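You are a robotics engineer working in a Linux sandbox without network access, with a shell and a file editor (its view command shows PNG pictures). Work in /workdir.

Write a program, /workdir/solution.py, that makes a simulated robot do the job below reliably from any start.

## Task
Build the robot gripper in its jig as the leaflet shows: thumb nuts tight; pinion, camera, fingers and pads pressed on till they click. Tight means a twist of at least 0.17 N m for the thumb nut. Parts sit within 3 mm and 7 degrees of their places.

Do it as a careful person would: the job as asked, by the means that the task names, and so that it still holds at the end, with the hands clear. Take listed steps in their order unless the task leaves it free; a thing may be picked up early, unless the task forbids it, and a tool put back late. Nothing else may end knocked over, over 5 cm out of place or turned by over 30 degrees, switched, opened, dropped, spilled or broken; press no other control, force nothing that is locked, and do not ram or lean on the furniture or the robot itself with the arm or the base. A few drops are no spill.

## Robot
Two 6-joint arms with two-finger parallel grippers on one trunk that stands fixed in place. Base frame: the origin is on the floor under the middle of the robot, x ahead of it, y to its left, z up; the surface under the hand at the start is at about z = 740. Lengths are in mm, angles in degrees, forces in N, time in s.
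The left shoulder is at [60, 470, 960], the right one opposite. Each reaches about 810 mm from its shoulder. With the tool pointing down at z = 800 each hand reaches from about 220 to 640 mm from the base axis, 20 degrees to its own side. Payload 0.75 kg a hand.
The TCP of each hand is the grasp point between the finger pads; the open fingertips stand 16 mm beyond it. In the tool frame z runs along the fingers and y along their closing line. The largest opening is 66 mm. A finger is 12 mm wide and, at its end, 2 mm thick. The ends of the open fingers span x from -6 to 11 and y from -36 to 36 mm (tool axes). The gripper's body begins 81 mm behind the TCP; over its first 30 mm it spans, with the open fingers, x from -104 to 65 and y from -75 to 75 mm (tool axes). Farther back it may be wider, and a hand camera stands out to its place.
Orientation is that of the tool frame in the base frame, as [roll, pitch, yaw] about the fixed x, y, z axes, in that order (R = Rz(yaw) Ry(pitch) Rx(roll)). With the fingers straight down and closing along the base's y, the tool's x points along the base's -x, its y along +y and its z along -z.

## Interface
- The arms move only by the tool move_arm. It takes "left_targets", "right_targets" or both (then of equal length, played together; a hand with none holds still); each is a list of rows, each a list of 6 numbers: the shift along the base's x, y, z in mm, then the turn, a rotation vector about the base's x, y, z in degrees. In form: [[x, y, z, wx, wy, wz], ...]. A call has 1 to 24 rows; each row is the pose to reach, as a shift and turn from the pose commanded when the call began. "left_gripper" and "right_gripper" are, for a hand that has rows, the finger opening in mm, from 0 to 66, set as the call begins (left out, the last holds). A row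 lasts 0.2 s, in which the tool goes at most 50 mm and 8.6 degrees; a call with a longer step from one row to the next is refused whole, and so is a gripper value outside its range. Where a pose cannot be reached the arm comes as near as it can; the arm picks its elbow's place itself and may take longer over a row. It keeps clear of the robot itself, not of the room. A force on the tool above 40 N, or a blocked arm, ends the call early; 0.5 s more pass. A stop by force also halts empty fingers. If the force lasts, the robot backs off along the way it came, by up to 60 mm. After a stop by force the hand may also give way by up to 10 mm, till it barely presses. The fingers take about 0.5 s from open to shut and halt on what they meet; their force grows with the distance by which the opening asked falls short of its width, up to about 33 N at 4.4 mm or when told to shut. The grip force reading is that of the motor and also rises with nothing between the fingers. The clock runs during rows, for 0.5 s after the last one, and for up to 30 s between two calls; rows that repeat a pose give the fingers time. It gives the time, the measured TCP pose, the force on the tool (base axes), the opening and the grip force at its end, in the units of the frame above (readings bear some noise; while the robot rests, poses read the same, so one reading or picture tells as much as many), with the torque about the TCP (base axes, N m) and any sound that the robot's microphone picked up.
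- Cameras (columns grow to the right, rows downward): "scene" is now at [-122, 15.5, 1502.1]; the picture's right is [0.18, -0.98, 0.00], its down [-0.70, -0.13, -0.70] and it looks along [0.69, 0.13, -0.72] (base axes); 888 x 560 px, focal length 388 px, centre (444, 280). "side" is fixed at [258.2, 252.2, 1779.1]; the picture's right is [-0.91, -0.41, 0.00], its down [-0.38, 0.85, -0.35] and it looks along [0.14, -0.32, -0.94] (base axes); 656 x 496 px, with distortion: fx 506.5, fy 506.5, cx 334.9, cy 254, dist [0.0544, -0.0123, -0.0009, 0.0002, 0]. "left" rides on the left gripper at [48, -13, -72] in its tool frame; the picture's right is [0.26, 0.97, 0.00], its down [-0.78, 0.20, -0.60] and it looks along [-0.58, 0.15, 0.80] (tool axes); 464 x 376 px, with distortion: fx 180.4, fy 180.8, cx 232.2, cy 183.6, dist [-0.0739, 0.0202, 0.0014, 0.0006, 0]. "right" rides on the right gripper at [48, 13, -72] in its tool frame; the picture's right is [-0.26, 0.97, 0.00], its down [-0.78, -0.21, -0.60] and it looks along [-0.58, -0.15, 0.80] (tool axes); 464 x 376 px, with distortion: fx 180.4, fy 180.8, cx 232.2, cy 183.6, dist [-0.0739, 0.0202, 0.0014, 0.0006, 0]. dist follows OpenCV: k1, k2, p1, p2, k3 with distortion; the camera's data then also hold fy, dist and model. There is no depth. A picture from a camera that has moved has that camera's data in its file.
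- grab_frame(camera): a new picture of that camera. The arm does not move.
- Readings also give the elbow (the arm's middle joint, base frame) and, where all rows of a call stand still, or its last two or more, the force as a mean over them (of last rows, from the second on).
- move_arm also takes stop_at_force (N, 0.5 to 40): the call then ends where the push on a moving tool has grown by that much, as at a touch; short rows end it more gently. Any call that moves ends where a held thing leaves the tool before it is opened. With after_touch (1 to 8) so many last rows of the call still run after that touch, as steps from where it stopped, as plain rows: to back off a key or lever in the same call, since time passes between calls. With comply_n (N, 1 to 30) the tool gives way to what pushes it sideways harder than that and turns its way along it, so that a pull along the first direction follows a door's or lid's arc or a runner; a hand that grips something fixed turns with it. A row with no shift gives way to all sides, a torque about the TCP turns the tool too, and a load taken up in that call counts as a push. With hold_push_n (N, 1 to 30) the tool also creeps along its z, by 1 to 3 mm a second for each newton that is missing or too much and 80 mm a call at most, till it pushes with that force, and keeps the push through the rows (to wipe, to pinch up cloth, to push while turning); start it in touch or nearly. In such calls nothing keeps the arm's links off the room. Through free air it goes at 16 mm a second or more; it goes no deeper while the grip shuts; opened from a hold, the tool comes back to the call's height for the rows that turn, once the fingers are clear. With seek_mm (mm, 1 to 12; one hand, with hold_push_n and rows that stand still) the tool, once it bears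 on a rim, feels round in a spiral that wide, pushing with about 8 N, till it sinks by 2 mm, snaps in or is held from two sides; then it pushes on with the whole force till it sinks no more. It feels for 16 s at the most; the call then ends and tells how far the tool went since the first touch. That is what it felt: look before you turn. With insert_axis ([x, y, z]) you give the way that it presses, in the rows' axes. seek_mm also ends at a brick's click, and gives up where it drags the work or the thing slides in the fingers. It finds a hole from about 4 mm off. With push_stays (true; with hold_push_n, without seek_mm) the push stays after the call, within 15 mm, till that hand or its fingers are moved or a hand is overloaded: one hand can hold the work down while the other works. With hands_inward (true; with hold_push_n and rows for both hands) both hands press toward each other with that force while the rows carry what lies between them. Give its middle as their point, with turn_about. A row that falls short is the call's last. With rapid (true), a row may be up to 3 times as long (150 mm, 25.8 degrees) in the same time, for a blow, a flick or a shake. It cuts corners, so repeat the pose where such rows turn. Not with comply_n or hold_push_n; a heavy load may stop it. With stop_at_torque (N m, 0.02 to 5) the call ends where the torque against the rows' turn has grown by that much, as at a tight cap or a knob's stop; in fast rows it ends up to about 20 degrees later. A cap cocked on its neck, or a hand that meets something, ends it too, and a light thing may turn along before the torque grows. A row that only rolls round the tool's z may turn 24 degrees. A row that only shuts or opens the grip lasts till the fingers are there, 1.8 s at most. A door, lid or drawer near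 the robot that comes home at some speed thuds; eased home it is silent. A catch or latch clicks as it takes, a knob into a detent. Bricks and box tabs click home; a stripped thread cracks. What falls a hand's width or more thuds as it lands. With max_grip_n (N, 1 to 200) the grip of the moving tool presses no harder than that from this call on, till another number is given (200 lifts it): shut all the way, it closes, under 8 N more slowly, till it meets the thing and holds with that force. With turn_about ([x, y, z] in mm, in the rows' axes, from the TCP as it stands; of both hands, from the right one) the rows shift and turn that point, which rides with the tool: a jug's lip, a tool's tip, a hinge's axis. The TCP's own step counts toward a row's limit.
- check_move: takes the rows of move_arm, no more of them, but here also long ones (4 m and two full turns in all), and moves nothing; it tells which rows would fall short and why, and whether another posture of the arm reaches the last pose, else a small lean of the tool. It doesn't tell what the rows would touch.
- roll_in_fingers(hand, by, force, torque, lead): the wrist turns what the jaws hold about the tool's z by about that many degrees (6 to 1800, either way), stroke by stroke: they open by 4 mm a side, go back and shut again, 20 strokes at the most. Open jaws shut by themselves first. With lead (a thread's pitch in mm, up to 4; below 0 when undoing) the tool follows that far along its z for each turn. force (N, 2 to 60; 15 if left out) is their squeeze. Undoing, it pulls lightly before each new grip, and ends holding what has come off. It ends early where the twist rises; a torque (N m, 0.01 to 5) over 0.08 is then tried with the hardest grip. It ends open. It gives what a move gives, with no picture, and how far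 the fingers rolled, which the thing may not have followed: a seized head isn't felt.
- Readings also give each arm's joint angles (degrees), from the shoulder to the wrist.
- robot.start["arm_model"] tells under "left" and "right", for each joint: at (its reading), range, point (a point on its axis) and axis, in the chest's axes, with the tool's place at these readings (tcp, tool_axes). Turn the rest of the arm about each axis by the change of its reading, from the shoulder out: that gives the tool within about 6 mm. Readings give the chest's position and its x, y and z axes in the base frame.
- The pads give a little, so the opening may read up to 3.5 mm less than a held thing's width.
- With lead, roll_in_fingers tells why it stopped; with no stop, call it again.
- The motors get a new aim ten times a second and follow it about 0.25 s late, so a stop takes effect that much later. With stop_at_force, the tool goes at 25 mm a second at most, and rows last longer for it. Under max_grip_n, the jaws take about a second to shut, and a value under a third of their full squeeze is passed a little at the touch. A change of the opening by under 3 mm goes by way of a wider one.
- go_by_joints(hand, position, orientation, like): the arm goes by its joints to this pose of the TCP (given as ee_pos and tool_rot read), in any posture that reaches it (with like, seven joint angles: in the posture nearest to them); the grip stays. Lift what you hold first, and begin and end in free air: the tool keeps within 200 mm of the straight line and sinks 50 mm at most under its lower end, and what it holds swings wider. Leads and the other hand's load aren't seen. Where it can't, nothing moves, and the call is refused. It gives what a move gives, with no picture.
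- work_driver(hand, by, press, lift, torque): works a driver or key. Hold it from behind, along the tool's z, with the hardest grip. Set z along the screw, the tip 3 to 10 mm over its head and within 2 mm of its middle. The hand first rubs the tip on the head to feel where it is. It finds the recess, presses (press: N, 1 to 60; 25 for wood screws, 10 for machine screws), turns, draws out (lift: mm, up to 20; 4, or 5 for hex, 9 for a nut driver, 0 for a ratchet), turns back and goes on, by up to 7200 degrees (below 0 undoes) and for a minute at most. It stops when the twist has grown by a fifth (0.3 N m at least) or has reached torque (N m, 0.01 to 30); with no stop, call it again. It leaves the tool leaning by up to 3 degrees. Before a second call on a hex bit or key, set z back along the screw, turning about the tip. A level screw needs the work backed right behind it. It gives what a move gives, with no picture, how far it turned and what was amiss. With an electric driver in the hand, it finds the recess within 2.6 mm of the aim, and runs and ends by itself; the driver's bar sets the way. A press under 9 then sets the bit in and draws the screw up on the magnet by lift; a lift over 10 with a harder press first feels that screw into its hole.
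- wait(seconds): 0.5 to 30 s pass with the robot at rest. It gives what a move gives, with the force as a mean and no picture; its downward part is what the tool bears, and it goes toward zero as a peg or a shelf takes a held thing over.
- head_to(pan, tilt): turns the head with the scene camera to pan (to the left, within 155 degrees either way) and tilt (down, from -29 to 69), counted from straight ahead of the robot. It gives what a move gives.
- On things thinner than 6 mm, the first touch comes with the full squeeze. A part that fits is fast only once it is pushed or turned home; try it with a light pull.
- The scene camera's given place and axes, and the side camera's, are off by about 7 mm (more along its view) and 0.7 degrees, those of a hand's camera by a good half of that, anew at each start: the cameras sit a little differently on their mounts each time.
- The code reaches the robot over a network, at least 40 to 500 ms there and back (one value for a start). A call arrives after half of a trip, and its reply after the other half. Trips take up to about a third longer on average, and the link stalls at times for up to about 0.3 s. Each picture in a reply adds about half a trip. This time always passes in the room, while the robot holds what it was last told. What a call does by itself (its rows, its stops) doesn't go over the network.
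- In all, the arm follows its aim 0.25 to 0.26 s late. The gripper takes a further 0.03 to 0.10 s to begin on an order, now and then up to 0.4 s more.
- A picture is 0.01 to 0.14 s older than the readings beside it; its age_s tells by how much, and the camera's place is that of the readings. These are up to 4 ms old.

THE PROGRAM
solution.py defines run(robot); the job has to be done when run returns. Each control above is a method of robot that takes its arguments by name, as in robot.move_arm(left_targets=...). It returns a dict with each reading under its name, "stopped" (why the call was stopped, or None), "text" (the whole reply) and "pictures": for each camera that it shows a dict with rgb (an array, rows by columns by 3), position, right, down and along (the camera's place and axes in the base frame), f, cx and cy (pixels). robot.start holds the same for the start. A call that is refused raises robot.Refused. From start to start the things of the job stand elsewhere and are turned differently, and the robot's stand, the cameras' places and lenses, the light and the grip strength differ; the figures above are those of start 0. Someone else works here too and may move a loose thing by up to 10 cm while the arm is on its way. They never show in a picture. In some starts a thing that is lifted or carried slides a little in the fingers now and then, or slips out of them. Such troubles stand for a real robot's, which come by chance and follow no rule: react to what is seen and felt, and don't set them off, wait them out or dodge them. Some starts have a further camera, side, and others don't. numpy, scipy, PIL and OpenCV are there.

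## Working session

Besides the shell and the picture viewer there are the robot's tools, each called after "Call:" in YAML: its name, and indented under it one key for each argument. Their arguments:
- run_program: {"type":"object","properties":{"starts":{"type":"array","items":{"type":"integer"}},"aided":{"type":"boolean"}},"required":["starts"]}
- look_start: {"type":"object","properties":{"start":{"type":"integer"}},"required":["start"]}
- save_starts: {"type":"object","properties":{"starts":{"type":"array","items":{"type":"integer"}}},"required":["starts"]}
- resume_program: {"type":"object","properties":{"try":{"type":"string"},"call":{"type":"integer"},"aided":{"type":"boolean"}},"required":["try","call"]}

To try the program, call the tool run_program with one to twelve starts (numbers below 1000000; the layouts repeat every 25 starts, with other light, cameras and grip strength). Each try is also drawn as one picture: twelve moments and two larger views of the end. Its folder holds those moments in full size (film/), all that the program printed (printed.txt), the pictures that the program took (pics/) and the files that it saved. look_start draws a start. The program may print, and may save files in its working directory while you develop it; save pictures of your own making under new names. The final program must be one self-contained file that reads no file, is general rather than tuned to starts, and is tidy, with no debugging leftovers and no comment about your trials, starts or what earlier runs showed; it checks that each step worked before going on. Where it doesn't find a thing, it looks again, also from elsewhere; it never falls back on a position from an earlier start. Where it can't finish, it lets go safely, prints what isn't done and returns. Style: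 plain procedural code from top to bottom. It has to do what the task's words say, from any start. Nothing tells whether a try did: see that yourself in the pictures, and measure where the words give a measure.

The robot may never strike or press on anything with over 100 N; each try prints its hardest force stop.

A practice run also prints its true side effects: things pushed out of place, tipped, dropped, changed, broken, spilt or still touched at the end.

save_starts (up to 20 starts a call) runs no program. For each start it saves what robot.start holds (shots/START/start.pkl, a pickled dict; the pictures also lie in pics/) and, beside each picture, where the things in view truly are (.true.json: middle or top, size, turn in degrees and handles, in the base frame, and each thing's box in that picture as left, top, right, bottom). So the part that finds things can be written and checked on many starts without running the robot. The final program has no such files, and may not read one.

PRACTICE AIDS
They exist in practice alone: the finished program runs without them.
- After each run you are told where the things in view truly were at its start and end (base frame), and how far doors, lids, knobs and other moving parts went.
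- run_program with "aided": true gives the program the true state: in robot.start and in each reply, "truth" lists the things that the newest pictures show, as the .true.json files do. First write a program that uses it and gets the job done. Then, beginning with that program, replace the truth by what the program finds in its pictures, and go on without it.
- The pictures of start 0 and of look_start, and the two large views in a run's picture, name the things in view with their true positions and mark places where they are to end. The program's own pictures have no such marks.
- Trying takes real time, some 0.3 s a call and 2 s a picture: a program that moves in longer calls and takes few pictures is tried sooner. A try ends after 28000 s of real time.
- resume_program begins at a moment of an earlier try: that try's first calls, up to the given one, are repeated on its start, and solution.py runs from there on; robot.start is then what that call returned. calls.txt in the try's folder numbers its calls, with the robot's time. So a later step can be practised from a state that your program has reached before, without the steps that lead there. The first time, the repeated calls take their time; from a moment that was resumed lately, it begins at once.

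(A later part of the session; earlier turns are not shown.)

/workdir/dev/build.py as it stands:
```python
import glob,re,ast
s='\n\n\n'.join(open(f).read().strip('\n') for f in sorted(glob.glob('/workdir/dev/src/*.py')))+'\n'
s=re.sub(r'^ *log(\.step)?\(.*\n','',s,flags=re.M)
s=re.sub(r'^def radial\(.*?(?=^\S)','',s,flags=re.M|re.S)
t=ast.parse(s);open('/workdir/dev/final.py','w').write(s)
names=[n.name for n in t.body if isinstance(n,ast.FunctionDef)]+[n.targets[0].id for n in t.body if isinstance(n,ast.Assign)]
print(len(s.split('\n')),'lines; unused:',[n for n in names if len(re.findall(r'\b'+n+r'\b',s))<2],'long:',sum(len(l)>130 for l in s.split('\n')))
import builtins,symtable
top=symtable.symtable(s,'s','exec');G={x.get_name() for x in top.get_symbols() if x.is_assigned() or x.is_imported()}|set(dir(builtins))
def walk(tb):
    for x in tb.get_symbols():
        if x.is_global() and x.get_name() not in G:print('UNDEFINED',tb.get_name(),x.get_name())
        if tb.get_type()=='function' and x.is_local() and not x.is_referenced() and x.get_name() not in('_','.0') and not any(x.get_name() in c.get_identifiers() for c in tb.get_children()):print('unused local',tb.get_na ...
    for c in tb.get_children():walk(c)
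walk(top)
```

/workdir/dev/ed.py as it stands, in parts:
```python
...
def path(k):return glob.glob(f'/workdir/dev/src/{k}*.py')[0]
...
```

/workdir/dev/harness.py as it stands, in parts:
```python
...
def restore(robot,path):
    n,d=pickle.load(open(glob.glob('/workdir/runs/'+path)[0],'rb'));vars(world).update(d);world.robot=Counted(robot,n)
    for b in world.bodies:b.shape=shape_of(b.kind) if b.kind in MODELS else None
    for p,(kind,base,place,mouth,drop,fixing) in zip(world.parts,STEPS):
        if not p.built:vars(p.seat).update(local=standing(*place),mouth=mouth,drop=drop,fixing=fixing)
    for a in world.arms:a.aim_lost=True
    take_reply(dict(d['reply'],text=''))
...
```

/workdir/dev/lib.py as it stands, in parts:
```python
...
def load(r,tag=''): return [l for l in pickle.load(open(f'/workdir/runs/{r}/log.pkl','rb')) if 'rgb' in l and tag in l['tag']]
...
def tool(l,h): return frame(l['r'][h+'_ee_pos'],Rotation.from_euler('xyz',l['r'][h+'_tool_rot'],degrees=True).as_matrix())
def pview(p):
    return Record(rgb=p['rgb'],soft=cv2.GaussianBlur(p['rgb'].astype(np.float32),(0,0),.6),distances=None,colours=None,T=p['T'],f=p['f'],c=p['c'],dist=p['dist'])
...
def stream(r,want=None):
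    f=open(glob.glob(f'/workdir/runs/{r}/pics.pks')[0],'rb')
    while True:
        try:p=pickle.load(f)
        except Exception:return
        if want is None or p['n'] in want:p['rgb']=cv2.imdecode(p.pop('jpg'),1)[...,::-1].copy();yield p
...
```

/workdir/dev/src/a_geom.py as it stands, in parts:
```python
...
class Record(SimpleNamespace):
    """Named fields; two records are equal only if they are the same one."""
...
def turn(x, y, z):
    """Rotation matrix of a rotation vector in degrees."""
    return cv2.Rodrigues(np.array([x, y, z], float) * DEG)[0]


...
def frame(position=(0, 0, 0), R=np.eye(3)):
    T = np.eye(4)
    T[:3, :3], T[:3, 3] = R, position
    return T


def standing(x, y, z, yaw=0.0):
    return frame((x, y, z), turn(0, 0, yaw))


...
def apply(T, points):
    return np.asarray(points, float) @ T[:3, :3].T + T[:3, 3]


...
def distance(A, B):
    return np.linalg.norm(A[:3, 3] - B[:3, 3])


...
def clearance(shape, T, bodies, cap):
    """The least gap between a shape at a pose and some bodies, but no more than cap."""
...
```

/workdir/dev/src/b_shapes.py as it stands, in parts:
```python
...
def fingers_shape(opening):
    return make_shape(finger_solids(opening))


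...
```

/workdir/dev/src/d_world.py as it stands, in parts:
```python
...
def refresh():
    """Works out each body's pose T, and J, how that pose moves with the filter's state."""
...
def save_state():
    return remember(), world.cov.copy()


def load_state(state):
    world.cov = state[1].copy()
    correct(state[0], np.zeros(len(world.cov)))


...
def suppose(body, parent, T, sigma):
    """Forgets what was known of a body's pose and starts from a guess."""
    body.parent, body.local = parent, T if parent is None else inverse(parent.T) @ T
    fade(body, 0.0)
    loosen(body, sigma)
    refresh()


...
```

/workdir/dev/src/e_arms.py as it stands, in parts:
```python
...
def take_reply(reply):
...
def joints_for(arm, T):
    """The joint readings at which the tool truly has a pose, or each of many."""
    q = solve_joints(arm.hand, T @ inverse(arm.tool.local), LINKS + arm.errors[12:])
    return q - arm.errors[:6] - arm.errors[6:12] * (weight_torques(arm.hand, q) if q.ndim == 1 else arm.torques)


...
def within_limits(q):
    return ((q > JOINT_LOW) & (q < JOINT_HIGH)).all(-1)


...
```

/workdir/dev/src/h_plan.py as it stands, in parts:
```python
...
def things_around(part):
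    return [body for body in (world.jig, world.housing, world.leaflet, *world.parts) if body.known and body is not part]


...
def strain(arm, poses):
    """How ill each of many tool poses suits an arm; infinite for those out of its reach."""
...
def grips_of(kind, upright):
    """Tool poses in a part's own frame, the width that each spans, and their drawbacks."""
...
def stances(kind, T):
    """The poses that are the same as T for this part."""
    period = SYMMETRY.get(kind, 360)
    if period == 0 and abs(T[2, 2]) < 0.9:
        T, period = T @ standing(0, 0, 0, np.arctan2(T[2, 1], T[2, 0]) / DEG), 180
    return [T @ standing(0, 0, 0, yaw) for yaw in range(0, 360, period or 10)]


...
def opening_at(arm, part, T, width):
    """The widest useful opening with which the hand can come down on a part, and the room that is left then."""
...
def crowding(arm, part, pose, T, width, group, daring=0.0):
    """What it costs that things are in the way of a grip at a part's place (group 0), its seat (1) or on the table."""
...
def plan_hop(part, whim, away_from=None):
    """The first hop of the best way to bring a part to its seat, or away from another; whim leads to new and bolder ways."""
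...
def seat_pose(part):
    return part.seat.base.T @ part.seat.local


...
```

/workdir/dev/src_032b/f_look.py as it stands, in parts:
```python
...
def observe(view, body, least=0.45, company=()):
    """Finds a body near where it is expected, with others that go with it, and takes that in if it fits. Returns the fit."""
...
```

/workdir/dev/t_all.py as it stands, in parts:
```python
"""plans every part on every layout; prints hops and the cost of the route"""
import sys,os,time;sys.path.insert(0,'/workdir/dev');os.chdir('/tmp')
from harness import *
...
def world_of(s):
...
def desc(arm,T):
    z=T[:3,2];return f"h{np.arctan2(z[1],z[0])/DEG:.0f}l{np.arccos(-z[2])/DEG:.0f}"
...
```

```bash
cd /workdir; cat > /tmp/t5.py <<'E'
import sys;sys.path.insert(0,'/workdir/dev')
from t_all import *
for s in range(25):
    world_of(s)
    for p in world.parts:
        a,b,_=p.T[:3,3]-world.jig.T[:3,3]
        if p.known and a>60 and abs(b)<112:
            o=[]
            for late in (0,1):
                S=save_state()
                if late:
                    for q in world.parts[:world.parts.index(p)]:q.local=seat_pose(q);refresh()
                try:h=plan_hop(p,0,world.jig);A=h.start@h.hold;o.append(f"{h.arm.hand[0]}{h.width:.0f}z{apply(h.hold,TIP)[2]:.0f} {desc(h.arm,A)} {float(strain(h.arm,A)):.1f} {crowding(h.arm,p,h.start,A,h.width,0):.1f}")
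                except NoGrip:o.append('none')
                load_state(S)
            print(s,p.kind,round(a),round(b),o)
E
python /tmp/t5.py; grep -A12 "CHECKPOINT 12" runs/031_start45/log.txt >/dev/null; dev/lg 031_start45 0 5000 | awk '/CHECKPOINT 12/{p=1} /CHECKPOINT 13/{p=0} p' | grep -vE "\] (over|land|down|before)" | cut -c1-130
```

```text
2 thumb nut 111 -64 ['r24z16 h29l32 1.9 0.0', 'r24z16 h39l32 2.2 1.6']
6 palm camera 103 -98 ['r24z7 h40l40 5.0 0.0', 'r24z7 h50l44 4.6 3.3']
8 palm camera 103 -67 ['r24z7 h60l40 2.5 0.6', 'r24z7 h70l44 5.0 0.6']
10 palm camera 109 -110 ['r24z7 h41l44 5.2 2.1', 'r24z7 h41l44 5.2 2.1']
11 thumb nut 106 -51 ['r24z16 h39l36 1.7 0.3', 'r24z16 h49l32 3.1 4.3']
16 thumb nut 96 -106 ['r24z16 h39l40 2.4 0.0', 'r24z16 h49l40 2.5 0.0']
20 palm camera 92 -74 ['none', 'none']
21 palm camera 94 -101 ['r24z7 h40l44 3.5 0.9', 'r24z7 h50l40 5.6 0.0']
[2103] CHECKPOINT 12 call 1399
[2114] SOUND right hand out of reach, approached as far as the arm can: row 1 (row 1: joint 2 at its end (1 is at the shoulder); s
[2115] SHORT [36.4 68.93 15.3 -3.63 66.77 99.72] [ 29.3 52.88 59.07 34.4 36.25 -96.03] [36.46 68.9 14.72 -3.12 67.93 99.43]
[2124] PART palm camera 0.8 [653.4 -38.11 739.8 ] 0 0 [(647, -39, 749, -76)]
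[2137] PART orange finger 0.7 [ 614.58 -145.06 740. ] -58 0 [(609, -146, 770, -58)]
[2162] lowered 10 [-1.8 -0.61 0.57 -0.54 0.74 0.06]
[2166] in hand [ 1.2 1.03 -0.65 0.75 -0.4 0.48] 21.4
[2171] SLID orange finger 1.0 0.73 0.84
[2180] left at [ 0.7 2.02 -0.01 -0.01 0.08 0.28]
[2180] TROUBLE no grip brings the palm camera to its place
[2199] PART palm camera 0.8 [653.2 -37.99 739.8 ] 0 0 [(647, -39, 749, -76)]
[2199] TROUBLE no grip brings the palm camera to its place
[2218] PART palm camera 0.8 [653.35 -38.13 739.8 ] 2 0 [(647, -39, 749, -76)]
[2218] hop right 24 lean 56 True [ 32. 69. 50. 64. 20. -73.] [ 38. 57. 58. 63. 30. -78.]
[2259] TROUBLE the right hand did not get to its place
[2280] PART palm camera 0.8 [653.02 -38.23 739.8 ] 1 0 [(647, -39, 749, -76)]
[2280] hop right 15 lean 48 False [ 33. 69. 43. 31. 27. 141.] [ 67. 54. 76. -66. 50. -66.]
[2325] TROUBLE the right hand did not get to its place
[2347] PART palm camera 0.8 [652.84 -38.58 739.8 ] 0 0 [(647, -39, 749, -76)]
[2347] hop right 15 lean 48 False [ 33. 69. 43. 30. 26. 142.] [ 67. 54. 76. -66. 50. -66.]
[2390] TROUBLE the right hand did not get to its place
[2413] PART palm camera 0.8 [655.98 -44.72 739.8 ] 0 0 [(650, -45, 749, -75)]
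[2413] hop right 24 lean 56 True [ 32. 68. 52. 66. 17. -73.] [ 38. 57. 58. 63. 30. -78.]
[2453] TROUBLE the right hand did not get to its place
[2473] PART palm camera 0.8 [655.93 -44.48 739.8 ] 0 0 [(650, -45, 749, -75)]
[2473] hop right 15 lean 48 False [ 32. 69. 43. 32. 26. 140.] [ 67. 54. 76. -66. 50. -66.]
[2501] lowered 10 [-1.8 -0.6 -0.39 -0.53 0.8 0.2 ]
[2505] in hand [ 2.2 2.45 1.43 0.93 -1.3 -0.02] 13.2
[2528] left at [-3. -0.7 0.02 0.01 -0.03 -0.48]
[2528] hop left 24 lean 32 True [-62. 54. 67. 39. 51. -84.] [-38. 52. 55. -16. 45. 34.]
[2547] lowered 1 [ 0.9 -1.35 0.05 -0.2 -0.32 0.28]
[2550] in hand [-0.8 0.01 -0.19 0.17 -0. -0.25] 22.8
[2573] SOUND heard: snap
[2575] held 0.7 -0.0 0.5 [ 0.1 -0.45 0.45 -0.21 0.08 -0.39]
[2580] SEATED palm camera 0.8 [ 0.19 -0.11 0.26 0.14 -0.12 -0. ] free 0.86 [ 0.25 -0.02 0.44 1.11 -0.65 0. ] 0.0 [(556, 36, 826, 1
```

```bash
cd /workdir; cat > /tmp/t6.py <<'E'
import sys;sys.path.insert(0,'/workdir/dev')
from t_all import *
for s in (20,45):
  for late in (0,1):
    world_of(s);p=[p for p in world.parts if 'camera' in p.kind][0];a=world.arms[1]
    print(s,late,'errors',a.errors[:3],[(q.kind,*q.T[:2,3].round()) for q in world.parts if q is not p and distance(q.T,p.T)<150 and not late and s==20])
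    for q in world.parts:
        if world.parts.index(q)<world.parts.index(p) and late:q.local=seat_pose(q);refresh()
        elif q is not p:q.known=False
    H,W,D=grips_of(p.kind,True);R=[]
    for T in stances(p.kind,p.T):
        tools=T@H;Q=joints_for(a,tools)
        for k in np.flatnonzero(within_limits(Q)):
            r=opening_at(a,p,tools[k],W[k])[1]
            if r>-6:R.append((Q[k,1],r,W[k],D[k],desc(a,tools[k]),Q[k].round()))
    best=-9
    for x in sorted(R,key=lambda x:x[0]):
        if x[1]>best+.7:best=x[1];print('   ',np.round(x[:4],1),*x[4:])
E
python /tmp/t6.py | sed 's/np.float64//g'
```

```text
20 0 errors [-0.7   0.16 -0.6 ] [('orange finger', (612.0), (-144.0))]
    [67.   1.1 15.   4. ] h50l60 [ 32.  67.  54.  84.  17. -92.]
20 1 errors [-0.7   0.16 -0.6 ] []
    [67.  -3.7 15.   4. ] h50l60 [ 32.  67.  54.  84.  17. -92.]
45 0 errors [-0.68  0.18 -0.66] []
    [66.6  1.3 15.   4. ] h49l60 [ 32.  67.  55.  86.  16. -93.]
45 1 errors [-0.68  0.18 -0.66] []
    [66.6 -4.1 15.   4. ] h49l60 [ 32.  67.  55.  86.  16. -93.]
```

```bash
cd /workdir; cat > /tmp/t7.py <<'E'
import sys;sys.path.insert(0,'/workdir/dev')
from t_all import *
restore(Record(start=None,Refused=None),'031_start45/cp_12.pkl');a=world.arms[1];p=world.parts[12]
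for q in world.parts:
    if q.kind=='orange finger':q.known=False
for m in pickle.load(open('/workdir/runs/031_start45/moves.pkl','rb')):
    if 2228<m['t']<2243 or 2291<m['t']<2304 or 2490<m['t']<2502:
        take_reply(dict(m['reply'],text=''));T=a.tool.T
        c=min((round(clearance(s,T,[b],30),1),n,b.kind) for n,s in(('f',a.tool.shape),('p',a.palm.shape)) for b in [world.jig,world.housing,*world.parts] if b.known)
        print(round(m['t']),m['q'][1:3].round(1),m['aim'][1:3].round(1),(apply(T,TIP)-p.T[:3,3]).round(1),m['reply']['right_force'],*c)
E
python /tmp/t7.py
```

```text
2229 [66.7 51.4] [66.5 50.6] [ 1.7  0.5 21.4] [-9.2, -6.4, 9.2] -2.8 f cover
2230 [67.3 51.4] [67.2 50.7] [ 3.6 -0.9 17.3] [-5.3, -3.7, 7.4] -1.6 f cover
2232 [67.5 51.4] [67.7 50.8] [ 4.2 -0.3 16.9] [-7.4, -5.7, 11.7] -1.6 f cover
2234 [67.  51.5] [66.5 50.5] [ 2.  -1.6 16.9] [-10.6, -6.1, 7.6] -2.1 f cover
2235 [67.6 50.7] [67.1 50.3] [ 3.6 -0.3 16.3] [-10.4, -6.6, 10.3] -1.5 f cover
2236 [67.8 50.5] [67.6 50.4] [ 4.4  0.3 16.2] [-5.1, -5.1, 9.8] -1.5 f cover
2238 [67.2 51.2] [66.6 50.5] [ 2.2 -1.  16.1] [-3.8, -3.0, 5.6] -2.4 f cover
2240 [67.3 51.2] [67.  50.5] [ 3.4 -0.7 17. ] [-4.6, -3.7, 5.9] -1.9 f cover
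2241 [67.5 51.1] [67.5 50.6] [ 3.7 -0.3 16.1] [-10.4, -7.5, 12.9] -1.6 f cover
2293 [65.4 44.7] [64.9 44.1] [ 3.5  1.5 45.5] [-7.6, -3.8, 4.5] 3.6 f cover
2295 [67.7 43.1] [67.3 41.8] [ 5.5  2.7 31.2] [-15.0, -8.1, 6.2] 0.4 f cover
2297 [68.2 43.1] [67.9 42.3] [ 6.7  2.3 27.7] [-9.3, -7.2, 7.0] 0.6 f cover
2298 [68.5 43.1] [68.3 42.6] [ 8.1  1.3 25.7] [-3.6, -4.1, 6.8] 2.3 f cover
2300 [68.8 41.3] [68.1 41.1] [ 7.7  3.7 29.1] [-14.1, -7.9, 6.6] 0.8 f cover
2302 [69.2 41.2] [68.5 41.5] [ 9.6  2.5 26.8] [-5.8, -5.0, 7.3] 2.2 f cover
2304 [68.6 42.3] [68.  41.4] [ 5.2  1.9 24.5] [-14.0, -8.1, 3.9] 1.6 f cover
2490 [68.3 43.4] [67.4 43.3] [ 9.3 -3.  25.4] [-7.8, -5.1, 4.3] 2.4 f palm camera
2491 [68.4 43.5] [67.7 43.6] [ 9.8 -2.8 24.2] [-0.6, -0.5, 4.5] 1.4 f palm camera
2492 [68.9 43.5] [68.  43.8] [ 9.4 -2.8 19.6] [4.2, 1.8, 2.6] -2.0 f palm camera
2493 [69.  43.5] [68.2 43.9] [ 9.5 -2.5 18.9] [1.0, 0.9, 4.3] -1.9 f palm camera
2494 [69.1 43.6] [68.3 44. ] [ 9.5 -2.9 17.9] [2.1, 0.3, 3.1] -2.0 f palm camera
2497 [68.6 42.5] [67.5 42.2] [ 7.8 -1.8 24.8] [-13.8, -8.3, 5.7] 1.8 f palm camera
2498 [68.8 42.5] [67.9 42.5] [ 8.9 -1.4 24.3] [-1.4, 0.2, 2.9] 1.6 f palm camera
2499 [68.9 42.7] [68.2 42.8] [ 9.1 -1.4 23. ] [-0.7, 0.0, 4.5] 0.2 f palm camera
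2500 [69.  42.9] [68.4 43. ] [ 9.4 -1.9 21.3] [2.2, 1.5, 3.6] -1.5 f palm camera
2501 [69.3 43. ] [68.6 43.1] [ 9.  -2.1 17.6] [-0.7, -0.5, 2.9] -1.4 f palm camera
```

```bash
cd /workdir; cat > /tmp/t6.py <<'E'
import sys;sys.path.insert(0,'/workdir/dev')
from t_all import *
for s in (45,):
    world_of(s);p=[p for p in world.parts if 'camera' in p.kind][0];a=world.arms[1]
    for q in world.parts:
        if q is not p:q.known=False
    H,W,D=grips_of(p.kind,True);R=[]
    for yaw in range(0,360,5):
        T=p.T@standing(0,0,0,yaw)
        tools=T@H;Q=joints_for(a,tools)
        for k in np.flatnonzero(within_limits(Q)):
            o,r=opening_at(a,p,tools[k],W[k])
            c=min((round(clearance(sh,tools[k],[b],30),1),n,b.kind) for n,sh in(('f',fingers_shape(o)),('p',a.palm.shape)) for b in things_around(p))
            if r>-1:R.append((round(float(strain(a,tools[k]))+crowding(a,p,T,tools[k],W[k],0)+D[k],1),round(r,1),o,W[k],desc(a,tools[k]),Q[k].round(),*c))
    for x in sorted(R,key=lambda x:x[0])[:14]:print(*x)
E
python /tmp/t6.py | sed 's/np.float64//g'
```

```text
10.4 0.9 29 24 h54l56 [ 31.  69.  49.  65.  22. -76.] 2.7 f jig
10.7 5.2 27 15 h54l60 [ 31.  68.  52.  80.  22. -90.] 5.2 f housing
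10.8 0.7 36 24 h54l52 [ 31.  70.  45.  48.  25. -59.] 0.7 f housing
10.8 4.6 27 15 h54l56 [ 31.  68.  49.  62.  23. -72.] 4.6 f housing
11.4 3.9 27 15 h54l52 [ 32.  69.  44.  46.  26. -56.] 3.9 f housing
11.6 3.8 27 15 h54l48 [ 32.  70.  42.  35.  29. 134.] 7.8 f housing
11.7 1.7 29 24 h54l56 [ 31.  69.  48.  62.  23. -73.] 3.9 f housing
13.9 1.3 23 15 h49l60 [ 32.  67.  55.  86.  16. -93.] 2.5 f housing
14.4 0.6 27 15 h49l56 [ 33.  67.  52.  62.  17. -69.] 0.6 f housing
14.6 0.1 27 15 h49l52 [ 33.  67.  48.  41.  21. -49.] 0.3 f housing
15.1 -0.1 27 15 h49l52 [ 33.  67.  50.  44.  19. 128.] 2.6 f housing
15.4 -0.1 27 15 h54l52 [ 32.  68.  47.  49.  24. 121.] 7.2 f housing
15.5 -0.2 36 24 h54l60 [ 31.  69.  51.  80.  22. -91.] 0.3 f jig
21.0 -0.9 27 15 h49l48 [ 33.  68.  45.  30.  24. 143.] 3.2 f housing
```

```bash
cd /workdir; sed -i 's/        if q is not p:q.known=False/        if world.parts.index(q)<12:q.local=seat_pose(q);refresh()\n        elif q is not p:q.known=False/;s/if r>-1:/if r>-5:/;s/range(0,360,5)/range(0,360,2)/;s/key=lambda x:x\[0\])\[:14\]/key=lambda x:-x[1])[:8]/' /tmp/t6.py; python /tmp/t6.py | sed 's/np.float64//g'
```

```text
11.5 4.4 27 15 h57l60 [ 30.  69.  49.  76.  25. -88.] 4.4 f cover
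12.2 3.2 27 15 h57l56 [ 30.  69.  46.  61.  26. -73.] 3.2 f cover
12.2 3.1 27 15 h55l60 [ 31.  68.  51.  78.  23. -89.] 3.1 f cover
12.7 2.2 27 15 h55l56 [ 31.  68.  48.  61.  24. -72.] 2.2 f cover
13.2 2.0 23 15 h55l52 [ 31.  69.  43.  46.  27. -57.] 3.4 f cover
14.0 0.9 27 15 h53l48 [ 32.  69.  43.  34.  28. 136.] 3.0 f deck
13.9 0.9 27 15 h53l56 [ 31.  68.  49.  62.  22. -72.] 0.9 f cover
14.2 0.9 27 15 h53l60 [ 31.  68.  52.  81.  21. -90.] 1.3 f cover
```

```bash
cd /workdir; dev/e <<'E'
rep('''def stances(kind, T):
    """The poses that are the same as T for this part."""''','''def stances(kind, T, step):
    """The poses that are the same as T for this part; a round part is turned by steps."""''')
rep('''for yaw in range(0, 360, period or 10)]''','''for yaw in range(0, 360, period or step)]''')
rep('''    groups, poses = map(np.array, zip(*[(k, T) for k, place in enumerate(places) for T in stances(part.kind, place)]))
''','''    groups, poses = map(np.array, zip(*[(k, T) for k, place in enumerate(places)
                                        for T in stances(part.kind, place, 3 if whim and k == 0 else 10)]))
    least_steep = 0.48, 0.54, 0.54 if whim else 0.65
''')
rep('''(-tools[:, 2, 2] > (0.48, 0.54, 0.65)[min(group, 2)])''','''(-tools[:, 2, 2] > least_steep[min(group, 2)])''')
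E
grep -n "stances(" dev/src/*.py | wc -l; time LIM=0 python dev/t_all.py camera 20 45; LIM=0 python dev/t_all.py "blue pad" 17 42
```

```text
4
20 36 palm camera[652, -38] FAIL moved orange finger r15z18 h57l56(6,2)>h0l56(2,0) l24z6 h-100l28(0,0)>h-40l28(0,0)
45 35 palm camera[651, -39] FAIL moved orange finger r24z8 h56l56(7,6)>h70l56(2,0)
17 40 blue pad[742, -218] r16z14 h6l48(5,0)>h90l48(1,0) l16z12 h-90l24(0,0)>h1l24(0,0)
42 40 blue pad[742, -218] r16z14 h6l48(5,0)>h90l48(1,0) l16z12 h-90l24(0,0)>h1l24(0,0)
real	0m6.732s
user	0m6.510s
sys	0m0.220s
```

```bash
cd /workdir; cat > dev/t_flip.py <<'E'
import sys;sys.path.insert(0,'/workdir/dev')
from t_all import *
def cases(r,kind,N):
    O={}
    try:
        f=open(f'/workdir/runs/{r}/obs.pks','rb')
        while True:
            n,k,T,fit=pickle.load(f)
            if k==kind and (not N or n in N) and fit>O.get(n,(0,.6))[1]:O[n]=T,fit
    except EOFError:pass
    restore(Record(start=None,Refused=None),r+'/cp_0.pkl');p=[p for p in world.parts if p.kind==kind][0]
    for b in world.bodies:b.known=b is p
    for q in stream(r,N or [n for n in sorted(O) if n>28][:4]):
        if q['n'] not in O:continue
        v=pview(q);v.camera=Record(T=v.T,J=0,parent=world.table,tint=world.arms[0].camera.tint);yield q['n'],v,p,q['T']@O[q['n']][0]
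if __name__=='__main__':
 for r,kind,N,F in [('032_start2','battery',[36,37,38,39,42,43,44],frame((0,0,39.4),turn(180,0,0))),('032_start40','servo',[81,82],standing(0,0,0,180))]+[(f'032_start{s}',k,[],frame((0,0,39.4),turn(180,0,0))) for s in(32,34,38,41,42,44) for k in('battery','controller')]:
    o=[]
    for n,v,p,T in cases(r,kind,N):
        f=[]
        for X in(T,T@F):suppose(p,world.table,X,[1,1,1,1,1,1]);f.append(lib.observe(v,p) or 0)
        o.append(f'{n}:{f[0]:.2f}/{f[1]:.2f}')
    print(r,kind,*o)
E
python dev/t_flip.py
```

```text
032_start2 battery 36:0.89/0.80 37:0.85/0.84 38:0.92/0.83 39:0.93/0.83 42:0.94/0.83 43:0.93/0.77 44:0.93/0.78
032_start40 servo 81:0.65/0.78 82:0.76/0.84
032_start32 battery 34:0.94/0.77 35:0.95/0.81 36:0.94/0.70 37:0.93/0.74
032_start32 controller 54:0.74/0.61 55:0.93/0.84 56:0.75/0.65 57:0.45/0.39
032_start34 battery 34:0.85/0.72 35:0.92/0.82 36:0.91/0.66 37:0.78/0.65
032_start34 controller 59:0.93/0.81 60:0.93/0.78 61:0.97/0.84 62:0.98/0.86
032_start38 battery 34:0.94/0.74 35:0.95/0.82 36:0.97/0.65 37:0.96/0.64
032_start38 controller 50:0.84/0.75 51:0.90/0.79 52:0.94/0.70 53:0.91/0.68
032_start41 battery 34:0.78/0.67 35:0.90/0.81 36:0.94/0.63 37:0.93/0.63
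032_start41 controller 48:0.81/0.73 49:0.85/0.77 50:0.80/0.64 51:0.86/0.73
032_start42 battery 34:0.96/0.75 35:0.93/0.78 36:0.98/0.66 37:0.97/0.65
032_start42 controller 48:0.95/0.75 49:0.96/0.87 50:0.86/0.54 51:0.88/0.65
032_start44 battery 34:0.92/0.78 35:0.91/0.81 36:0.96/0.65 37:0.96/0.64
032_start44 controller 50:0.92/0.83 51:0.92/0.80 52:0.80/0.62 53:0.72/0.55
```

```bash
cd /workdir; dev/lg 032_start32 2560 2680 | cut -c1-140 | grep -v twist | head -14; dev/lg 032_start34 1290 1760 | cut -c1-100 | grep -E "land|held|hop|in hand|SLID" | head -48
```

```text
[2592] nut 0.8 [ 0.21 -0.08 0.74 -0.02 0.6 ] [(556, -38, 827, -64), (556, 106, 827, -46)]
[2608] nut 0.3 [ 0. 0. 0.74 -0. -0. ] [(548, -38, 830, -66), (548, 106, 830, -47)]
[2608] TROUBLE the thumb nut is not on its stud
[2623] SEATED thumb nut 0.6 [ 0.08 -2.2 4.18 0.69 0.1 0. ] free 0.89 [ 0.35 -2.49 4.61 5.68 -0.13 0.1 ] 0.0 [(548, -38, 830, -66), (548, 106
[2634] nut 0.7 [-0.13 -0.02 3.64 0.17 -2.96] [(548, -38, 830, -66), (548, 106, 830, -47)]
[2640] lowered 3 [ 1.2 1.1 -0.9 0.13 -0.5 0.19]
[2654] nut 0.8 [ 0.14 -0.07 0.87 0.43 0.42] [(555, -38, 827, -66), (556, 106, 827, -47)]
[2665] SOUND stopped in row 4 (right hand): the held thing left the tool; the commanded pose is now the measured one
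[2667] SHORT [ 48.3 52.77 55.6 -38.72 47.2 67.22] [ 50.2 56.1 48.05 -39.06 56.19 72.48] [ 49.12 56.31 48.43 -40.09 54.51 71.9 ]
[1306] land [ 1.9 -0.08 2. 0.34 -0.77 0.29]
[1327] land [ 1.2 -0.53 1.76 0.44 -0.77 -0. ]
[1359] land [ 0.2 -0.5 2.25 0.24 -0.58 0.14]
[1361] land [ 2.7 -1.08 1.85 0.64 -1.36 0. ]
[1377] SLID roller 1.0 0.76 0.99
[1382] land [ 2.3 -0.19 1.93 0.42 -0.56 0.61]
[1402] land [-0.5 0.2 -3.53 0.07 -0.01 0.5 ]
[1404] held 0.3 [ 0.7 -0.76 6.27 0.09 -0.4 0.63]
[1426] hop right 12 lean 16 True [ 22. 32. 108. 27. 30. 111.] [ 44. 55. 49. -9. 64. -131.]
[1457] in hand [-0.0 0.27 0.89 0.33 0.03 0.01] 11.0
[1485] SLID roller 1.0 0.8 0.96
[1528] land [ 1.1 0.07 0.52 0.47 -0.36 0.34]
[1550] SLID roller 1.0 0.72 0.97
[1558] land [ 1.8 -0.86 2.48 1.66 -1.75 0.02]
[1588] land [ 1.1 0.71 2.22 0.45 -0.4 0.17]
[1618] land [ 1.1 -1.65 2.13 0.43 -1.03 -0.2 ]
[1648] land [ 1.9 0.44 1.97 0.45 -1.14 0.4 ]
[1685] land [ 0.0 -0.05 1.64 0.39 -1.1 0.17]
[1687] land [ 0.8 0.36 1.71 0.58 -1.51 0.11]
[1717] land [ 0.1 0. 2.14 0.3 -0.93 0.27]
[1719] land [ 2.4 0.37 1.72 0.65 -1.51 0.38]
[1749] land [ 2.1 -0.72 2.34 0.46 -0.67 0.36]
```

```bash
cd /workdir; python dev/build.py | grep -v "unused local"; cat dev/exp_build.py; cp dev/exp_build.py solution.py; rm -rf dev/src_032b; cp -r dev/src dev/src_033; df -h /workdir | tail -1; free -m | head -2
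```

```text
import sys
sys.path.insert(0,'/workdir/dev')
from harness import *
@guarded
def run(robot):
    lib.run(Counted(robot))
/dev/vda        252G  9.4G   72G  12% /
               total        used        free      shared  buff/cache   available
Mem:            3984         413        2924          13         932        3571Traceback (most recent call last):
  File "/workdir/dev/build.py", line 5, in <module>
    t=ast.parse(s);open('/workdir/dev/final.py','w').write(s)
    return compile(source, filename, mode, flags,
                   _feature_version=feature_version, optimize=optimize)
  File "<unknown>", line 1682
    if part.known and (apart(part.kind, expected, part.T)[0] < 25 or attempt == 3):
    ^^
IndentationError: expected an indented block after 'if' statement on line 1681
```

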